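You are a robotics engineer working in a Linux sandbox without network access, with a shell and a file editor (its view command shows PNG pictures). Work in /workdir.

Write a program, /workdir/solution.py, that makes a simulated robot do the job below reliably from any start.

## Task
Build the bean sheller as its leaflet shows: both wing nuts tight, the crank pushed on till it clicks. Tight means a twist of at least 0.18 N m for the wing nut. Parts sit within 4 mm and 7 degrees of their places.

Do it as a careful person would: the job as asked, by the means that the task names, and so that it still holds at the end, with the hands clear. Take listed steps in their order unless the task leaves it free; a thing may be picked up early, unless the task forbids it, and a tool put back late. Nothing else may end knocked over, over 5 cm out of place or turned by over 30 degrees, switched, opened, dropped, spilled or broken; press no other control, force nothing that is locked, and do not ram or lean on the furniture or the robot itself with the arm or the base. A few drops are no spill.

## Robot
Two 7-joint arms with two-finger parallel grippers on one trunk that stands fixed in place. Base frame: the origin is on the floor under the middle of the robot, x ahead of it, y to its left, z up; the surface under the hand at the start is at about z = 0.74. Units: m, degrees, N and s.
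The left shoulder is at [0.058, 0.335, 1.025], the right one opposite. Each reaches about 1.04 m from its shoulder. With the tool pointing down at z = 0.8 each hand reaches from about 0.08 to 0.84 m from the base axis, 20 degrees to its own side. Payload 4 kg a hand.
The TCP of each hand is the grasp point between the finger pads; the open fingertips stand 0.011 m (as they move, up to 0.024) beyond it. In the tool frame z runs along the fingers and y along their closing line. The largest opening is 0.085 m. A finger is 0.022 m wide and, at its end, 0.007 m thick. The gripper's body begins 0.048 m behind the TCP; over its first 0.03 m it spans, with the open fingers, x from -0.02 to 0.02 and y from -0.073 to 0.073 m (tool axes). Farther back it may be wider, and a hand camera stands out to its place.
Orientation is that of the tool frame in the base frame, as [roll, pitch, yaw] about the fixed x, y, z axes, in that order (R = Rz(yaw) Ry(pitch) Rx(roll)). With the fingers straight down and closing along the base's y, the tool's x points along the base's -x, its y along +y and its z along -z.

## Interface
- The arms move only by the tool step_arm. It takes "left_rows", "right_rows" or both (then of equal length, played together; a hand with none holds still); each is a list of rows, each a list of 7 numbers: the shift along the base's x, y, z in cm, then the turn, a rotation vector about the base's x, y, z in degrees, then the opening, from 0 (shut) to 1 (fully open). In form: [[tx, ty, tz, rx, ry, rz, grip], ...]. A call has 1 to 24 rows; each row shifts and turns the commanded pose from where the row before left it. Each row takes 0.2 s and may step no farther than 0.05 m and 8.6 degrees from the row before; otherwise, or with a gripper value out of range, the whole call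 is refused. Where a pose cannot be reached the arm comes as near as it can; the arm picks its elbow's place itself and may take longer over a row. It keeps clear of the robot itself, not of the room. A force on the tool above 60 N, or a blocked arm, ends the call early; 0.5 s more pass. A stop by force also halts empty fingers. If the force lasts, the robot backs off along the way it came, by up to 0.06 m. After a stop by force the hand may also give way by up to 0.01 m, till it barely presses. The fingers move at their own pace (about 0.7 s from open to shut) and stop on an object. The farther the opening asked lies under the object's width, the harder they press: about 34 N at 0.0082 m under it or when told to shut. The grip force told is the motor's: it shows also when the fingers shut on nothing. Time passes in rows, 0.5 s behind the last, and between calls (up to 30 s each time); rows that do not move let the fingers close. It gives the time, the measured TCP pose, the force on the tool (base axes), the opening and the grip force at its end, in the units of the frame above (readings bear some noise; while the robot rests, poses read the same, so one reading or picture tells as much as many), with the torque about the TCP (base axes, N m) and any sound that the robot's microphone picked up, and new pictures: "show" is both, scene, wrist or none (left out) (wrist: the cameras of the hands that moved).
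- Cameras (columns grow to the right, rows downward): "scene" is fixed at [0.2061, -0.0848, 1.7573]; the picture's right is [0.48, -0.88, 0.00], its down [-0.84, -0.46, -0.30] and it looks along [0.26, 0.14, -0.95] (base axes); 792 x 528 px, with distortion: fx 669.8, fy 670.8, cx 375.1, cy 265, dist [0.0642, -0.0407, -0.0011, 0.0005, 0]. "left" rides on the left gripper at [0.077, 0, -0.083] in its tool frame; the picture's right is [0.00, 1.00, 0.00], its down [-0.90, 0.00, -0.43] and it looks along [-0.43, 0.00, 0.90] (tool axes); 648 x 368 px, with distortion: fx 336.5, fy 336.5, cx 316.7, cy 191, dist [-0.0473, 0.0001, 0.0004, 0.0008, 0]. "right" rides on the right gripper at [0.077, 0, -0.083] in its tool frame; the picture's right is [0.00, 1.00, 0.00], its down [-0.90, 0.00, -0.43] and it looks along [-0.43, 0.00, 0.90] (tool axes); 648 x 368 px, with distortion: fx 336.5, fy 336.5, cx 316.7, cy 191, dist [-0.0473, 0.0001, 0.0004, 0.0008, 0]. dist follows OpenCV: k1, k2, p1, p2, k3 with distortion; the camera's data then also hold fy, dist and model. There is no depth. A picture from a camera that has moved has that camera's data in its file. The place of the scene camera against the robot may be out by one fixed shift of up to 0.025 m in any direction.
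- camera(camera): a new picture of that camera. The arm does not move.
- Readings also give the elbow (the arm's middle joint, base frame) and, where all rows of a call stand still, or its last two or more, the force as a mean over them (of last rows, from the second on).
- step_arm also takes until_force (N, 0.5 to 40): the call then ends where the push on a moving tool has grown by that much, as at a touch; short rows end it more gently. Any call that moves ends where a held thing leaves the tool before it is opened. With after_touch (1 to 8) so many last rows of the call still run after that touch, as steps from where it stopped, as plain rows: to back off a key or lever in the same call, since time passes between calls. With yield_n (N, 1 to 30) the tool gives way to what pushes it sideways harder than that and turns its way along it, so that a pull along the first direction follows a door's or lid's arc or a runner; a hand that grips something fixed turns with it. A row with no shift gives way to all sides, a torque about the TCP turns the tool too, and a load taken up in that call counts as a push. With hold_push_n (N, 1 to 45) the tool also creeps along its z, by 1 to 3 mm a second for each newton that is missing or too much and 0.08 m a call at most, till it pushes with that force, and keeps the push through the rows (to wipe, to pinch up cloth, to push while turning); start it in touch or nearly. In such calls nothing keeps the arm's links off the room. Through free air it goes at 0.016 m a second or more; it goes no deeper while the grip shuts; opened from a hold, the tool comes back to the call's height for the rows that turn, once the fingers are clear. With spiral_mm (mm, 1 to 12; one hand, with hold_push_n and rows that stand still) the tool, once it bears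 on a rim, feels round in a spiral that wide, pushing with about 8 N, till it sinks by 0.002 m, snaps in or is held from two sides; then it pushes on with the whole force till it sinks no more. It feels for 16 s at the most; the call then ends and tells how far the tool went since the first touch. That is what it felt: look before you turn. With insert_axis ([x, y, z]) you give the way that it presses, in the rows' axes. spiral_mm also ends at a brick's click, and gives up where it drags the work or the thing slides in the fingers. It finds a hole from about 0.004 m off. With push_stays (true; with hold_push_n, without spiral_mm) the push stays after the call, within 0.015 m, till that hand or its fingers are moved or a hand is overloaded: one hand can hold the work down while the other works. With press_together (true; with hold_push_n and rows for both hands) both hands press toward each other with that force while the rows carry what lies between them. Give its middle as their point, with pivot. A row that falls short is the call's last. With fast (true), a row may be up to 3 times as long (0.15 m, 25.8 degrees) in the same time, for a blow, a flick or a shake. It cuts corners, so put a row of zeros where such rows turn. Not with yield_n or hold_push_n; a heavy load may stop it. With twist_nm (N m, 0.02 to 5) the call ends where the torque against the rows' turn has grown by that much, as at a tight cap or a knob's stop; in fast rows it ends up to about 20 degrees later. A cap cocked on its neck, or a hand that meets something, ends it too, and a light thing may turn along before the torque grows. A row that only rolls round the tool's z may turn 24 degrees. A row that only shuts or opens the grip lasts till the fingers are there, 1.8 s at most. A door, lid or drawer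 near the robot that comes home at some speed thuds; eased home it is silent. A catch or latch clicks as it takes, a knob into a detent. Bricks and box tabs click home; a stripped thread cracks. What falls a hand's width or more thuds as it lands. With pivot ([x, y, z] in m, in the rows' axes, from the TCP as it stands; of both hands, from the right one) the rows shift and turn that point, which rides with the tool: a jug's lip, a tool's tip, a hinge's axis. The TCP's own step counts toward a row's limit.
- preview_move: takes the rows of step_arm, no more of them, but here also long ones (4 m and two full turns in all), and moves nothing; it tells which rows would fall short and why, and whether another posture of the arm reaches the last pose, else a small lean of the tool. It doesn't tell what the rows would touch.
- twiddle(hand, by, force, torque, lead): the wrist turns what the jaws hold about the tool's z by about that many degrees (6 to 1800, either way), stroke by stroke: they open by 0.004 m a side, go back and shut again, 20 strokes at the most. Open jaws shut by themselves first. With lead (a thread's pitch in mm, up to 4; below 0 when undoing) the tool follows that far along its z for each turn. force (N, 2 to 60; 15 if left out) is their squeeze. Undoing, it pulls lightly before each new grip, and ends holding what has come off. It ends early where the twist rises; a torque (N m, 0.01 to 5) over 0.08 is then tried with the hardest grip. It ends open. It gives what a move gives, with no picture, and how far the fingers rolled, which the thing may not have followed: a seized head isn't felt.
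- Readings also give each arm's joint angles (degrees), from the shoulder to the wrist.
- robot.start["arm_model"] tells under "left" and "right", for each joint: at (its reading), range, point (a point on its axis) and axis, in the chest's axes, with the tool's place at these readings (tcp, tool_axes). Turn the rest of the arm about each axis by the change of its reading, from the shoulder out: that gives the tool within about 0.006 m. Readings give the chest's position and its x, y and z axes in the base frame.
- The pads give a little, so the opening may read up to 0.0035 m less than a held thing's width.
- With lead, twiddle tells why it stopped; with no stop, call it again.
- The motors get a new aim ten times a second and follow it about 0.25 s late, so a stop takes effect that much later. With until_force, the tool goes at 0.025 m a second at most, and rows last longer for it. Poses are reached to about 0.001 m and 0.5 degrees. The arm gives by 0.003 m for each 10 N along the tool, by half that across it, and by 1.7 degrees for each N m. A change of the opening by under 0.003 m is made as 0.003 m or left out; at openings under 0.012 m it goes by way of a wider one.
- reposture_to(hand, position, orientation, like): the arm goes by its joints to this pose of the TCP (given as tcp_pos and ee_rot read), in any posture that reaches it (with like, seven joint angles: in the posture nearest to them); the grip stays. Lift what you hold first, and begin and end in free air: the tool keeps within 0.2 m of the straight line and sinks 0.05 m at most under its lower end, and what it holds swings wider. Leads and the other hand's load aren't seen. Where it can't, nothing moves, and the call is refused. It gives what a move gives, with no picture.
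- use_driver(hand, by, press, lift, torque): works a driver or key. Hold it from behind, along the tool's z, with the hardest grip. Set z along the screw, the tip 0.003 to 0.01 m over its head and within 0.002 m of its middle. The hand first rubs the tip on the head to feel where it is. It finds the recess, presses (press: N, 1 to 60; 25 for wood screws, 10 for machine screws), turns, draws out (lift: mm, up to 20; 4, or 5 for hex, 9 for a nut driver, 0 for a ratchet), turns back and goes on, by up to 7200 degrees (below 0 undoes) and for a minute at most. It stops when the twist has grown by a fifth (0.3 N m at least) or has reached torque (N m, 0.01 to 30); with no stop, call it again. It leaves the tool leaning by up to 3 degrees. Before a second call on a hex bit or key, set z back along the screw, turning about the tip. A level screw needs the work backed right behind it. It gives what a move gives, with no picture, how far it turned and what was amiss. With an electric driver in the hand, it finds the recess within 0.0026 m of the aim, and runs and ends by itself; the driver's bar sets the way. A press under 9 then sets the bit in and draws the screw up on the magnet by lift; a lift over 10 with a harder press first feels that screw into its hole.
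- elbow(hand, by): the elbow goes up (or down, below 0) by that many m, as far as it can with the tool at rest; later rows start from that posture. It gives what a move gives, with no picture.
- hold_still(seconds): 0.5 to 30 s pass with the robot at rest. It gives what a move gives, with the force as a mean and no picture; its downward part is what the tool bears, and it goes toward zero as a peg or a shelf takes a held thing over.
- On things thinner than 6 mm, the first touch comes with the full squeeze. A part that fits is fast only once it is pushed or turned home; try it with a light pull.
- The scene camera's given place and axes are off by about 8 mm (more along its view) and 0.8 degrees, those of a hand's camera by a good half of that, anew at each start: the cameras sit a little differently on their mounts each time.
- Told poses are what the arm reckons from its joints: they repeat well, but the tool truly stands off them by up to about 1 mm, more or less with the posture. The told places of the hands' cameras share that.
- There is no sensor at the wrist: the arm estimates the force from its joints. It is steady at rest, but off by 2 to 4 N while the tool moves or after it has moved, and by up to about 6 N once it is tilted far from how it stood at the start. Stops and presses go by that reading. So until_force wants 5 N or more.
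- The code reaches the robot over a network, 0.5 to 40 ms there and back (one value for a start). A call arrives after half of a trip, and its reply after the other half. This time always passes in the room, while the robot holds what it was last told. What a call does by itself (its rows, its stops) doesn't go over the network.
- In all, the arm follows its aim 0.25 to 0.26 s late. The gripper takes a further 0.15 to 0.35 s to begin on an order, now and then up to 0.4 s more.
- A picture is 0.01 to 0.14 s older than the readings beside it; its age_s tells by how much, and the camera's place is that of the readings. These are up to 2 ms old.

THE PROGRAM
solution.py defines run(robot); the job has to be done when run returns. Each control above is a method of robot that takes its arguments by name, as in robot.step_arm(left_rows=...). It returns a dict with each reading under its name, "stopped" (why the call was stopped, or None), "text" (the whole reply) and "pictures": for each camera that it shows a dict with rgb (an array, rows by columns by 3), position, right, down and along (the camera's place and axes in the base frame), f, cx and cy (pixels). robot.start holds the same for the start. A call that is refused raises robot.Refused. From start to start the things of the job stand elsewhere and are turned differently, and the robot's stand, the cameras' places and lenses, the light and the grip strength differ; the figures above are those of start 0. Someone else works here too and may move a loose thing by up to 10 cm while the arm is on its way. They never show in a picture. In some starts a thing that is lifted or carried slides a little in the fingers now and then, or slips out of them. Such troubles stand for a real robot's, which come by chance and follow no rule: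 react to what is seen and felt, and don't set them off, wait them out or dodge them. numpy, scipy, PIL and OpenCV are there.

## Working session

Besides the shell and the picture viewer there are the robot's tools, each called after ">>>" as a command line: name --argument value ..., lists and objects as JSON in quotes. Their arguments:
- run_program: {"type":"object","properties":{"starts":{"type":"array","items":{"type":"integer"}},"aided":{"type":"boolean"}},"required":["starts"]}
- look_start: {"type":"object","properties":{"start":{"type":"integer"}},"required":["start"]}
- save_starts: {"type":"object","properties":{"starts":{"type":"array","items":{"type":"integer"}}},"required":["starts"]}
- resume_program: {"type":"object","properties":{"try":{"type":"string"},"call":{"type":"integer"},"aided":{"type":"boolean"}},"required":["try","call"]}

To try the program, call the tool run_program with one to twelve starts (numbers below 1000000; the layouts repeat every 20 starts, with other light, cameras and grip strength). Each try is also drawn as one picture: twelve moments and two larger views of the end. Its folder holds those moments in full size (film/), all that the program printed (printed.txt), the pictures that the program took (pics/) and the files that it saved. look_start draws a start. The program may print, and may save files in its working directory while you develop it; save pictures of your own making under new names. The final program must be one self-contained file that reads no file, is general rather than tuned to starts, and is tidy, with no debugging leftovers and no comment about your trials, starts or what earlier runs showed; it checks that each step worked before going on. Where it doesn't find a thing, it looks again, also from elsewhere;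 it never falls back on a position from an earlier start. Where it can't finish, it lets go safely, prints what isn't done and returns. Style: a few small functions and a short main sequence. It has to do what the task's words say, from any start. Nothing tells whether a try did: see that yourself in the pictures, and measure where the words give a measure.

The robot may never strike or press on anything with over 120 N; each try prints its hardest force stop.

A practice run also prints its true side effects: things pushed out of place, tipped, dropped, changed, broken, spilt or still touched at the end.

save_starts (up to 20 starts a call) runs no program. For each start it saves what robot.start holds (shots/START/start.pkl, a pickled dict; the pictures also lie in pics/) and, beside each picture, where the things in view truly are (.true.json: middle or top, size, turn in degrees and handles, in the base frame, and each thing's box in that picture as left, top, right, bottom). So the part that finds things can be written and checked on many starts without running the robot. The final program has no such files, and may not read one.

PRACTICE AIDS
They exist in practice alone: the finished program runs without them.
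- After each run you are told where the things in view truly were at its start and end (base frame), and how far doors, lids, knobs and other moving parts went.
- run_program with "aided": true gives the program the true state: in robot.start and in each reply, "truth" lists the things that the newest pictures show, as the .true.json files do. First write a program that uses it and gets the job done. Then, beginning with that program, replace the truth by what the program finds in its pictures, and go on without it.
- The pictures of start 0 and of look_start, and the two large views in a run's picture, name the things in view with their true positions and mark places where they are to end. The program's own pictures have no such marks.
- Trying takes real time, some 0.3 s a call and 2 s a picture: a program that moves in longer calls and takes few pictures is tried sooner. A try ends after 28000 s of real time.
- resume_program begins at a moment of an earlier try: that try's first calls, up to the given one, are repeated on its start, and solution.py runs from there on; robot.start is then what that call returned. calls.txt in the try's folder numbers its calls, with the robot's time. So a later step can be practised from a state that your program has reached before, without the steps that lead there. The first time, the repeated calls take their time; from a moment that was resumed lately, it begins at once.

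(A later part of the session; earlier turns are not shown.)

```bash
cd /workdir/dev; ls -la . src; wc -l src/*
```

```text
.:
total 516
drwxr-xr-x 3 agent agent  4096 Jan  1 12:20 .
drwxr-xr-x 8 agent agent  4096 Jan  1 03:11 ..
-rw-r--r-- 1 agent agent   389 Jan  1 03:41 build.py
-rw-r--r-- 1 agent agent   706 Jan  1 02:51 c1.py
-rw-r--r-- 1 agent agent   525 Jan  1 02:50 c2.py
-rw-r--r-- 1 agent agent   749 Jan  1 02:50 c3.py
-rw-r--r-- 1 agent agent  1411 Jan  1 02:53 c4.py
-rw-r--r-- 1 agent agent  2732 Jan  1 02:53 c5.py
-rw-r--r-- 1 agent agent  1757 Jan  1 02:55 c6.py
-rw-r--r-- 1 agent agent   334 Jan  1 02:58 c7.py
-rw-r--r-- 1 agent agent 14783 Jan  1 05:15 cal.pkl
-rw-r--r-- 1 agent agent  1058 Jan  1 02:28 cal0.pkl
-rw-r--r-- 1 agent agent   280 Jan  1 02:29 cal1.pkl
-rw-r--r-- 1 agent agent   474 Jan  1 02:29 cal2.pkl
-rw-r--r-- 1 agent agent  1256 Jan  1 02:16 cam.py
-rw-r--r-- 1 agent agent  1021 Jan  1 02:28 d1.py
-rw-r--r-- 1 agent agent  1203 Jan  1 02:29 d2.py
-rw-r--r-- 1 agent agent  2885 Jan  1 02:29 d3.py
-rw-r--r-- 1 agent agent  2308 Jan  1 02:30 d4.py
-rw-r--r-- 1 agent agent  1146 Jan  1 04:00 d5.py
-rw-r--r-- 1 agent agent  1167 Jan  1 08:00 d6.py
-rw-r--r-- 1 agent agent  1302 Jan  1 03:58 data.py
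-rw-r--r-- 1 agent agent  3103 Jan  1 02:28 dims.py
-rw-r--r-- 1 agent agent  4135 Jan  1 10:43 dry.py
-rw-r--r-- 1 agent agent 43873 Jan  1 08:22 dry.txt
-rw-r--r-- 1 agent agent   398 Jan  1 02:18 e1.py
-rw-r--r-- 1 agent agent  2058 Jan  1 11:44 e10.py
-rw-r--r-- 1 agent agent  1386 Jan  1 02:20 e2.py
-rw-r--r-- 1 agent agent   423 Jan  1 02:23 e3.py
-rw-r--r-- 1 agent agent  2751 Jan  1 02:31 e4.py
-rw-r--r-- 1 agent agent  1676 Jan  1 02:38 e5.py
-rw-r--r-- 1 agent agent   307 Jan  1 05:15 e6.py
-rw-r--r-- 1 agent agent   751 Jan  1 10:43 e7.py
-rw-r--r-- 1 agent agent   912 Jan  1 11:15 e8.py
-rw-r--r-- 1 agent agent  1749 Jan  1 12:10 e9.py
-rw-r--r-- 1 agent agent   417 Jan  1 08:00 ed.py
-rw-r--r-- 1 agent agent   467 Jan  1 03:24 f1.py
-rw-r--r-- 1 agent agent  1552 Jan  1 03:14 f2.py
-rw-r--r-- 1 agent agent   896 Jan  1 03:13 f3.py
-rw-r--r-- 1 agent agent   281 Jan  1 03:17 f4.py
-rw-r--r-- 1 agent agent   529 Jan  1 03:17 f5.py
-rw-r--r-- 1 agent agent   338 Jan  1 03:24 f6.py
-rw-r--r-- 1 agent agent  1933 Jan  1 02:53 fd.py
-rw-r--r-- 1 agent agent  6915 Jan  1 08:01 found__start6.pkl
-rw-r--r-- 1 agent agent  7050 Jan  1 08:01 found_start20.pkl
-rw-r--r-- 1 agent agent  7150 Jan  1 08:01 found_start21.pkl
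-rw-r--r-- 1 agent agent  6854 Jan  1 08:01 found_start22.pkl
-rw-r--r-- 1 agent agent  6868 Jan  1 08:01 found_start23.pkl
-rw-r--r-- 1 agent agent  7957 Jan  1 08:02 found_start24.pkl
-rw-r--r-- 1 agent agent  6929 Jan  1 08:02 found_start25.pkl
-rw-r--r-- 1 agent agent  6854 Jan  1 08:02 found_start27.pkl
-rw-r--r-- 1 agent agent  7128 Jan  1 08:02 found_start28.pkl
-rw-r--r-- 1 agent agent  7206 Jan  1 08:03 found_start29.pkl
-rw-r--r-- 1 agent agent  7042 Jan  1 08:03 found_start30.pkl
-rw-r--r-- 1 agent agent  7412 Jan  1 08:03 found_start31.pkl
-rw-r--r-- 1 agent agent  7414 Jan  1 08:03 found_start32.pkl
-rw-r--r-- 1 agent agent  7365 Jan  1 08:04 found_start33.pkl
-rw-r--r-- 1 agent agent  7056 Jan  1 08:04 found_start34.pkl
-rw-r--r-- 1 agent agent  6901 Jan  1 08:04 found_start35.pkl
-rw-r--r-- 1 agent agent  6994 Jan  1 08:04 found_start36.pkl
-rw-r--r-- 1 agent agent  7380 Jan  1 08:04 found_start37.pkl
-rw-r--r-- 1 agent agent  6974 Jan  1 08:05 found_start38.pkl
-rw-r--r-- 1 agent agent  7148 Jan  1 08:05 found_start39.pkl
-rw-r--r-- 1 agent agent   812 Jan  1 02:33 g1.py
-rw-r--r-- 1 agent agent  1422 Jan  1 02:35 g2.py
-rw-r--r-- 1 agent agent   972 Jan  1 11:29 g3.py
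-rw-r--r-- 1 agent agent   608 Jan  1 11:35 g4.py
-rw-r--r-- 1 agent agent  3720 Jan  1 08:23 harness.py
-rw-r--r-- 1 agent agent  1964 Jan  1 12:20 i1.py
-rw-r--r-- 1 agent agent   657 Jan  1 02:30 k1.py
-rw-r--r-- 1 agent agent   383 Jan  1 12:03 k2.py
-rw-r--r-- 1 agent agent  4085 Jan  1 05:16 leaf.pkl
-rw-r--r-- 1 agent agent  1961 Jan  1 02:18 lib0.py
-rw-r--r-- 1 agent agent   660 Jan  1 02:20 mont.py
-rw-r--r-- 1 agent agent  1361 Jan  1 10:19 n1.py
-rw-r--r-- 1 agent agent   924 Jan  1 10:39 n2.py
-rw-r--r-- 1 agent agent  1054 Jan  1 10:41 n3.py
-rw-r--r-- 1 agent agent  1710 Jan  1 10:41 n4.py
-rw-r--r-- 1 agent agent  1009 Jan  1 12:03 off.py
-rw-r--r-- 1 agent agent  1337 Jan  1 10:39 p1.py
-rw-r--r-- 1 agent agent   251 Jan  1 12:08 pf.py
-rw-r--r-- 1 agent agent   404 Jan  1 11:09 q1.py
-rw-r--r-- 1 agent agent   701 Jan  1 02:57 r1.py
-rw-r--r-- 1 agent agent  2470 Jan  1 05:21 regen.txt
-rw-r--r-- 1 agent agent   823 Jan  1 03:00 rep.py
-rw-r--r-- 1 agent agent  1713 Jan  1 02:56 s1.py
-rw-r--r-- 1 agent agent  1533 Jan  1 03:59 shots.py
drwxr-xr-x 2 agent agent  4096 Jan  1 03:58 src
-rw-r--r-- 1 agent agent   252 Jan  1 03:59 t1.py
-rw-r--r-- 1 agent agent  1419 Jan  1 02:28 tools.py
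-rw-r--r-- 1 agent agent   892 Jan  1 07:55 v1.py
-rw-r--r-- 1 agent agent   766 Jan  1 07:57 v2.py
-rw-r--r-- 1 agent agent   413 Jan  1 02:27 zoom.py

src:
total 112
drwxr-xr-x 2 agent agent  4096 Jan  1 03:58 .
drwxr-xr-x 3 agent agent  4096 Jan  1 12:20 ..
-rw-r--r-- 1 agent agent  8179 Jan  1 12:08 10_geom.py
-rw-r--r-- 1 agent agent  9536 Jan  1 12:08 20_models.py
-rw-r--r-- 1 agent agent 14536 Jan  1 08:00 30_view.py
-rw-r--r-- 1 agent agent  8502 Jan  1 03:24 35_find.py
-rw-r--r-- 1 agent agent  4065 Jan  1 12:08 40_kin.py
-rw-r--r-- 1 agent agent 11314 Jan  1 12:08 50_arm.py
-rw-r--r-- 1 agent agent  9355 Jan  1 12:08 60_bench.py
-rw-r--r-- 1 agent agent  9645 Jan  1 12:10 70_plan.py
-rw-r--r-- 1 agent agent 13260 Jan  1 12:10 80_steps.py
  192 src/10_geom.py
  146 src/20_models.py
  239 src/30_view.py
  144 src/35_find.py
   82 src/40_kin.py
  232 src/50_arm.py
  186 src/60_bench.py
  179 src/70_plan.py
  293 src/80_steps.py
 1693 total
```

```bash
cd /workdir/dev; cat src/10_geom.py src/20_models.py
```

```text
"""Builds the bean sheller. Lengths are in mm, angles in degrees, poses are 4 x 4 matrices in the bench's frame."""
import itertools
from collections import Counter, namedtuple
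from contextlib import suppress
from functools import cache, cached_property

import cv2
import numpy as np
from scipy.spatial.transform import Rotation

X, Y, Z = np.eye(3)


# ---------------------------------------------------------------- poses and solids

def unit(v):
    return v / np.maximum(np.linalg.norm(v, axis=-1, keepdims=True), 1e-12)


def turn(axis, degrees):
    return cv2.Rodrigues(unit(np.asarray(axis, float)) * np.radians(degrees))[0]


def rotvec(R):
    return Rotation.from_matrix(R).as_rotvec()


def pose(p=(0, 0, 0), R=np.eye(3)):
    T = np.eye(4)
    T[:3, :3], T[:3, 3] = R, p
    return T


def inv(T):
    return pose(-T[:3, :3].T @ T[:3, 3], T[:3, :3].T)


def apply(T, points):
    return np.asarray(points, float) @ T[:3, :3].T + T[:3, 3]


def shifted(T, by):
    return pose(T[:3, 3] + by, T[:3, :3])


def backed(T, by):
    """The tool pose T drawn back along its fingers."""
    return shifted(T, -by * T[:3, 2])


def twisted(T, twist):
    """T shifted by twist[:3] and turned about its own origin by the rotation vector twist[3:]."""
    return pose(T[:3, 3] + twist[:3], cv2.Rodrigues(np.asarray(twist[3:], float))[0] @ T[:3, :3])


def offset(A, B):
    """The twist that takes pose A to pose B."""
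    return np.r_[B[:3, 3] - A[:3, 3], rotvec(B[:3, :3] @ A[:3, :3].T)]


def apart(A, B):
    twist = offset(A, B)
    return np.linalg.norm(twist[:3]), np.degrees(np.linalg.norm(twist[3:]))


class Prism:
    """A convex outline drawn out along one of the axes 0, 1, 2; the outline uses the two other axes in their order."""

    def __init__(self, outline, axis, low, high):
        outline = np.array(outline, float)
        self.n = n = len(outline)
        self.corners = np.concatenate([np.insert(outline, axis, level, axis=1) for level in (low, high)])
        along = np.eye(3)[axis]
        sides = unit(np.cross(np.roll(self.corners[:n], -1, 0) - self.corners[:n], along))
        sides *= np.sign(np.sum(sides * (self.corners[:n] - self.corners.mean(0)), 1))[:, None]
        self.normals = np.r_[sides, [-along, along]]
        self.levels = (self.corners @ self.normals.T).max(0)

    def edges(self):
        """Each edge's ends, the normals of its two faces, and whether it only stands for a smooth surface."""
        n, c, m = self.n, self.corners, self.normals
        for i in range(n):
            j = (i + 1) % n
            yield c[i], c[j], m[i], m[n], False
            yield c[n + i], c[n + j], m[i], m[n + 1], False
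            yield c[i], c[n + i], m[i - 1 if i else n - 1], m[i], m[i - 1 if i else n - 1] @ m[i] > 0.9


def box(x0, x1, y0, y1, z0, z1):
    (x0, x1), (y0, y1), (z0, z1) = sorted((x0, x1)), sorted((y0, y1)), sorted((z0, z1))
    return Prism([(x0, y0), (x1, y0), (x1, y1), (x0, y1)], 2, z0, z1)


def circle(radius, centre=(0, 0), n=20):
    angles = np.arange(n) * 2 * np.pi / n
    return np.c_[np.cos(angles), np.sin(angles)] * radius * 1.006 + centre


def rod(radius, axis, low, high, centre=(0, 0)):
    return Prism(circle(radius, centre), axis, min(low, high), max(low, high))


def fence(x, y, wall, z0, z1, at=(0, 0)):
    """Four walls round an opening of half sizes x and y."""
    u, v = at
    return [piece for s in (-1, 1) for piece in (box(u + s * x, u + s * (x + wall), v - y - wall, v + y + wall, z0, z1),
                                                  box(u - x, u + x, v + s * y, v + s * (y + wall), z0, z1))]


def hole(radius, axis, level, facing, centre=(0, 0)):
    """The rim of a bore in a face, as edges that are only drawn."""
    rim = np.insert(circle(radius, centre), axis, level, axis=1)
    return [(a, b, np.eye(3)[axis] * facing, np.eye(3)[axis] * facing, False) for a, b in zip(rim, np.roll(rim, -1, 0))]


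class Shape:
    """A union of prisms, with points sampled along its true edges."""

    def __init__(self, pieces, marks=(), spacing=1.5):
        self.pieces, self.marks, self.spacing = pieces, marks, spacing
        self.normals = np.concatenate([p.normals for p in pieces]).astype(np.float32)
        self.levels = np.concatenate([p.levels for p in pieces]).astype(np.float32)
        self.first = np.cumsum([0] + [len(p.levels) for p in pieces[:-1]])
        self.corners = np.concatenate([p.corners for p in pieces])
        self.starts = np.cumsum([len(p.corners) for p in pieces[:-1]], dtype=int)
        self.low, self.high = self.corners.min(0), self.corners.max(0)
        self.centre, self.half = (self.low + self.high) / 2, (self.high - self.low) / 2
        self.radius = np.linalg.norm(self.corners - self.centre, axis=1).max()

    def distance(self, points):
        """A lower bound of each point's distance from the surface; below 0 inside."""
        heights = self.normals @ points.T.astype(np.float32) - self.levels[:, None]
        return np.min([h.max(0) for h in np.split(heights, self.first[1:])], axis=0)

    def hides(self, points, eye):
        """Which points this shape hides from the eye."""
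        points = points.astype(np.float32)
        slack = (self.levels - np.float32(0.12))[:, None] - self.normals @ points.T
        rate = self.normals @ (eye.astype(np.float32) - points).T
        t = slack / np.where(np.abs(rate) < 1e-6, np.float32(1e-6), rate)
        enter, leave = np.where(rate <= -1e-6, t, 0), np.where(rate <= -1e-6, 1, t)
        pieces = zip(np.split(enter, self.first[1:]), np.split(leave, self.first[1:]))
        return np.any([a.max(0) < b.min(0) for a, b in pieces], axis=0)

    def _sampled(self, edges):
        rows = []
        for a, b, m1, m2, smooth in edges:
            count = max(1, round(np.linalg.norm(b - a) / self.spacing))
            rows += [np.r_[a + (b - a) * (i + 0.5) / count, unit(b - a), m1, m2, smooth] for i in range(count)]
        return np.array(rows).reshape(-1, 13)

    @cached_property
    def lines(self):
        """Rows of point, tangent, both face normals and a smoothness flag; seams and buried edges are left out."""
        rows = self._sampled(edge for piece in self.pieces for edge in piece.edges())
        u = rows[:, 6:9]
        v = np.cross(rows[:, 3:6], u)
        angles = np.radians(np.arange(22.5, 360, 45))
        inside = sum(self.distance(rows[:, :3] + 0.2 * (u * np.cos(a) + v * np.sin(a))) < 0 for a in angles)
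        keep = np.where(rows[:, 12] > 0, inside <= 5, (inside != 4) & (inside < 8))
        return np.r_[rows[keep], self._sampled(self.marks)]

    @cached_property
    def probes(self):
        """Points along all edges, close enough together to notice a collision."""
        ends = [(a, b) for piece in self.pieces for a, b, *_ in piece.edges()]
        return np.concatenate([np.linspace(a, b, 1 + int(np.linalg.norm(b - a) / (2.5 * self.spacing)), endpoint=False)
                               for a, b in ends] + [self.corners])

    def nearest(self, points, limit):
        """The least distance of the points from the shape, up to the limit."""
        points = points[np.all((points > self.low - limit) & (points < self.high + limit), axis=1)]
        return min(limit, self.distance(points).min()) if len(points) else limit


def bounds(solids):
    """The middles and the half sizes of upright boxes round a list of (shape, pose)."""
    poses, centres, halves = map(np.array, zip(*[(T, shape.centre, shape.half) for shape, T in solids]))
    return np.einsum("nij,nj->ni", poses[:, :3, :3], centres) + poses[:, :3, 3], np.einsum("nij,nj->ni", np.abs(poses[:, :3, :3]), halves)


def clearance(movers, solids, limit):
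    """The least gap between two lists of (shape, pose), up to the limit."""
    (p, a), (q, b) = bounds(movers), bounds(solids)
    for i, j in np.argwhere(np.all(np.abs(p[:, None] - q) < a[:, None] + b + limit, axis=2)):
        (mover, Ta), (solid, Tb) = movers[i], solids[j]
        if limit > 0:
            T = inv(Tb) @ Ta
            limit = solid.nearest(apply(T, mover.probes), limit)
        if limit > 0:
            limit = mover.nearest(apply(inv(T), solid.probes), limit)
    return limit


# ---------------------------------------------------------------- the bench, the hand and the parts
# The bench's frame has its origin on top of the sheller's base, midway between the side frames.

BOTH = (-1, 1)
FIRST_GUESS = (530, 0, 766)
TABLE, MAT = -26, -14
MAT_X, MAT_Y = (-214, 123), (-403, 432.5)
STUDS = [(20, 62), (-20, -62)]
STUD_TOP, THREAD_TOP, PLATE_TOP = 139.5, 132.5, 126


def rounded(u0, u1, v0, v1, radius):
    corners = [(u1 - radius, v1 - radius), (u0 + radius, v1 - radius), (u0 + radius, v0 + radius), (u1 - radius, v0 + radius)]
    return [(u + radius * np.cos(a), v + radius * np.sin(a))
            for k, (u, v) in enumerate(corners) for a in np.radians(90 * k + np.arange(11.25, 90, 22.5))]


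BASE = Shape([Prism(rounded(-74.3, 101, MAT, 0, 2), 1, -82.7, 122.9), Prism(rounded(-83.9, 124.1, MAT, 0, 2), 0, -73.1, 99.8),
              *(rod(2.7, 2, 0, STUD_TOP, at) for at in STUDS), *(rod(2.5, 2, 0, 12.7, (-x, y)) for x, y in STUDS),
              *fence(22.7, 11, 3.8, 0, 11.7, (0, 103.8)), *fence(28, 46, 3.8, 0, 5.6, (66, 0)),
              *fence(7.7, 7.7, 3.9, 0, 17.7, (-51.9, 0))], spacing=2.5)
BOARD = Shape([box(-254, 530, -700, 700, TABLE - 40, TABLE), box(*MAT_X, *MAT_Y, TABLE, MAT)], spacing=4)
STANDS = Shape([*(box(x + s * 4.7, x + s * 10.3, y - 4, y + 4, MAT, 8) for x in (-25, -95) for y in (233, 357) for s in BOTH),
                *(box(-200, -140, y - 4, y + 4, MAT, -6) for y in (255, 335)),
                *fence(22.7, 10.7, 4, MAT, -5, (70, 317)), *fence(7.6, 7.6, 4, MAT, 3, (70, 395))])
ROOM = Shape([box(-900, 600, -900, -700, -700, 1200), box(-900, 130, -700, -630, 390, 430),
              box(530, 700, -900, 900, -700, 1200), box(460, 530, -500, 900, 390, 430)], spacing=40)
SHEET = Shape([Prism([(0, 0), (1, 0), (140.5, 262), (139.5, 262)], 1, -210, 210), box(1, 185, -210, 210, 0, 1)], spacing=6)
EASEL = Shape([Prism([(0, 0), (185, 0), (185, 5), (143, 263), (139, 263)], 1, -210, 210)], spacing=4)
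HALO = Shape([box(-120, 120, -120, 120, -150, 0)], spacing=40)
SHELLER = Shape([box(-32, 32, -100, 116, 0, 146), box(-85, 101, -85, 125, MAT, 70)])
UNSEEN = Shape([box(-250, 260, -480, 480, TABLE, STUD_TOP)], spacing=100)

DOWN = np.diag([-1.0, 1, -1])
WIDEST = 85
CAMERA = pose((77, 0, -83), turn(Y, -25.52) @ np.array([Y, -X, Z]).T)
HAND = Shape([Prism([(-25, -48), (25, -48), (43, -80), (43, -102), (-43, -102), (-43, -80)], 0, -20, 20), rod(39, 2, -215, -98),
              Prism([(87, -81), (98, -105), (75, -116), (63, -92)], 1, -13, 13), box(35, 70, -7, 7, -126, -102),
              box(-56, -31, -17, 17, -121, -82), box(35, 79, -47, 47, -170, -134)], spacing=2.5)


def tip_reach(opening):
    """How far the fingertips stand beyond the TCP."""
    return np.sqrt(57.15 ** 2 - (37.6 - (WIDEST - opening) / 2) ** 2) - 32.3


@cache
def pads(opening):
    tip = tip_reach(opening)
    outline = [(-10.85, tip - 37.2), (10.85, tip - 37.2), (10.85, tip - 3), (7.85, tip), (-7.85, tip), (-10.85, tip - 3)]
    return Shape([Prism(outline, 1, *sorted((s * opening / 2, s * (opening / 2 + 6.7)))) for s in BOTH], spacing=1)


OPEN_PADS = [Shape([pad], [(*(np.array([10.85, s * 43.95, z]) for z in (-26, 8)), X, X, False)], 1) for pad, s in zip(pads(WIDEST).pieces, BOTH)]


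@cache
def fingers(opening):
    tip, y = tip_reach(opening), opening / 2
    links = [(y + 1, tip - 38), (y + 14, tip - 38), (y + 33, tip - 45), (63 + y / 4, -68), (63 + y / 4, -92), (7, -82)]
    return Shape([*pads(opening).pieces, *(box(-7.5, 7.5, s * (y + 7), s * (y + 13.5), tip - 40, tip - 6) for s in BOTH),
                  *(Prism([(s * u, v) for u, v in links], 0, -18, 18) for s in BOTH)], spacing=1.2)


def bearing(height, groove_below, groove_above, *more):
    return Shape([box(-4.5, 4.5, -12, 12, groove_below, height - groove_above), *more,
                  *(box(s * 4.5, s * 10.1, -12, 12, 0, height) for s in BOTH),
                  *(box(s * 10.1, s * 13.9, t * 8.8, t * 12, 0, height) for s in BOTH for t in BOTH)], spacing=1.2)


def roller(shaft_end):
    return Shape([rod(15, 1, -32, 32), rod(4, 1, shaft_end, 102), rod(16.2, 1, 92, 100),
                  *(rod(6.8, 1, s * 45.5, s * 49) for s in BOTH)], spacing=2)


def bores(radius, height, centres):
    return [edge for at in centres for edge in hole(radius, 2, 0, -1, at) + hole(radius, 2, height, 1, at)]


def half_turns(*axes):
    turns = [pose()]
    for axis, centre in axes:
        turns += [pose(centre) @ pose(R=turn(axis, 180)) @ pose(-np.array(centre)) @ T for T in turns]
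    return turns


class Kind:
    """A sort of part.

    tint, tinted: its colour and the pieces that have it.   rests: which way may be up when it lies loose.
    grips: (point, closing axis, width, cost).   flips, round_about: the turns that leave it as it is.
    perch: how high above the mat its stand holds it.   fall: how far above its seat it may be let go.
    squashed: its shape between the fingers, if it is soft.
    """

    def __init__(self, name, shape, tint, rests, grips, flips=(pose(),), round_about=None, tinted=slice(None), perch=0, fall=0,
                 squashed=None):
        self.held = squashed or shape
        self.name, self.shape, self.tint, self.rests, self.grips = name, shape, tint, unit(np.array(rests, float)), grips
        self.flips, self.round_about, self.patch, self.perch, self.fall = flips, round_about, Shape(shape.pieces[tinted]), perch, fall
        rolls = [pose()] if round_about is None else [pose(R=turn(round_about, a)) for a in range(0, 360, 30)]
        self.alike = [flip @ roll for flip in flips for roll in rolls]


HALF_TURN = half_turns((Z, (0, 0, 0)))
FRAME = Kind("side frame",
             Shape([*(box(s * 11, s * 30, -8, 8, *z) for z in ((117, 118), (0, 117)) for s in BOTH), box(-11, 11, -8, 8, 0, 40)],
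                   bores(3.6, 118, [(-20, 0), (20, 0)]), 2), "steel", [Z],
             [((0, 0, 100), X, 60, 0), ((0, 0, 60), X, 60, 2), ((20, 0, 90), Y, 16, 6), ((15, 0, 25), Y, 16, 6)], HALF_TURN, tinted=slice(2))
BRASS = Kind("brass bearing", bearing(16, 0, 4), "yellow", [Z, -Z, X, Y],
             [((0, 0, 10), Y, 24, 0), ((0, 0, 8), X, 28, 6), ((0, 0, 8), Z, 16, 6), ((0, 0, 16), Y, 24, 9), ((0, 0, 16), X, 28, 10)],
             HALF_TURN, fall=36)
WHITE = Kind("white bearing", bearing(31, 4, 4), "white", [Z, X, Y],
             [((0, 0, 27), Y, 24, 0), ((0, 0, 18), Y, 24, 1), ((0, 0, 15.5), X, 28, 6), ((0, 0, 15.5), Z, 31, 6)],
             half_turns((Z, (0, 0, 0)), (X, (0, 0, 15.5))), fall=24)
BLACK = Kind("black bearing", bearing(13, 4, 0, rod(2.7, 2, 13, 24)), "black", [Z, X, Y, X - Z, 1.2 * Y - Z],
             [((0, 0, 11), Y, 24, 0), ((0, 0, 7), X, 28, 6), *(((0, 0, 24), turn(Z, a) @ X, 5.4, 9) for a in range(0, 180, 45))],
             HALF_TURN, fall=15)
BUFFER = Kind("red buffer", Shape([rod(8.2, 2, 0, 16)], bores(3.5, 16, [(0, 0)]), 1.2), "red", [Z, X],
              [((0, 0, 16), X, 16, 0), ((0, 0, 8), X, 16, 1)], half_turns((X, (0, 0, 8))), Z, fall=6,
              squashed=Shape([Prism(circle(1) * (6.9, 7.9), 2, 0, 16)], bores(3.4, 16, [(0, 0)]), 1.2))
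BLACK_ROLLER = Kind("black roller", roller(-78), "black", [Z], [((0, 6, 0), X, 30, 0)], round_about=Y, tinted=slice(1), perch=4)
WHITE_ROLLER = Kind("white roller", roller(-100), "white", [Z], [((0, 6, 0), X, 30, 0)], round_about=Y, tinted=slice(1), perch=4)
PAN = Kind("pod pan", Shape([box(-23.6, 23.6, -41.6, 41.6, 0, 1), *(box(s * 25.8, s * 27, -41, 41, 2, 26) for s in BOTH),
                             *(box(-23, 23, s * 43.8, s * 45, 2, 26) for s in BOTH)], spacing=2), "steel", [Z],
           [((0, 0, 14), X, 54, 0), ((25.5, 0, 14), X, 3, 1), ((0, 43.5, 14), Y, 3, 3)], HALF_TURN)
CHUTE = Kind("feed chute", Shape([box(-25, 33.5, -28, 28, 53, 55.5), box(-25, -22.5, -25.5, 25.5, 55.5, 62),
                                  *(box(-25, 33.5, s * 25.5, s * 28, 55.5, 69) for s in BOTH), box(-7, 7, -7, 7, 0, 53)], spacing=2),
             "yellow", [Z, *(axis * s + 0.4 * Z for axis in (X, Y) for s in BOTH)],
             [((0, 0, 62), Y, 56, 0), ((-10, 0, 62), Y, 56, 1), ((0, 0, 28), X, 14, 6), ((0, 0, 28), Y, 14, 6)], tinted=slice(4))
PLATE = Kind("top plate", Shape([box(-28, 28, -74, 74, 0, 8)], bores(3.75, 8, STUDS), 2), "green", [Z], [((0, 0, 6), X, 56, 0)], HALF_TURN,
             perch=9)
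WING = [(6, 1), (16.8, 7.2), (17.6, 19.2), (11, 19.2), (6, 9.2)]
NUT = Kind("wing nut", Shape([rod(7.4, 2, 0, 9.6), *(Prism(np.multiply(WING, (s, 1)), 1, -1.6, 1.6) for s in BOTH)], bores(3.4, 9.6, [(0, 0)]), 1),
           "steel", [Y, Y - 0.3 * X, Y + 0.3 * X, Y - 0.6 * Z, Z],
           [((0, 0, 15), X, 35.3, 0), ((0, 0, 9.4), Z, 19, 8)], HALF_TURN, fall=3)
GUARD = Kind("gear guard", Shape([box(-21.7, 21.7, -9.8, 9.8, 0, 12), box(-21.7, 21.7, 6.7, 9.8, 12, 110.8),
                                  box(-21.7, 21.7, -15.8, 6.7, 108.7, 110.8),
                                  *(box(s * 19.6, s * 21.7, -15.8, 6.7, 40.3, 108.7) for s in BOTH)], spacing=2),
             "red", [Z, X, -X, Y, -Y], [((0, -2, 98), X, 44, 0), *(((s * 14, -3, 103), Y, 26, 6) for s in BOTH)])
CRANK = Kind("crank", Shape([rod(9.7, 1, -21.8, 0), box(-54.5, 0, -21.6, -15.8, -6.3, 6.3), rod(9.9, 1, -58.5, -21.6, (-50, 0))],
                            hole(4.5, 1, 0, 1)), "green", [Z, -Z], [((x, -18.7, 0), Y, 6, 0) for x in (-22, -25)], tinted=slice(2))
KIT = [PLATE, GUARD, CHUTE, CRANK, WHITE_ROLLER, BLACK_ROLLER, PAN, FRAME, FRAME, BUFFER, BUFFER, BRASS, BRASS, BLACK, BLACK, WHITE, WHITE, NUT, NUT]
LEAFLET = Kind("leaflet", SHEET, "steel", [Z], [])
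```

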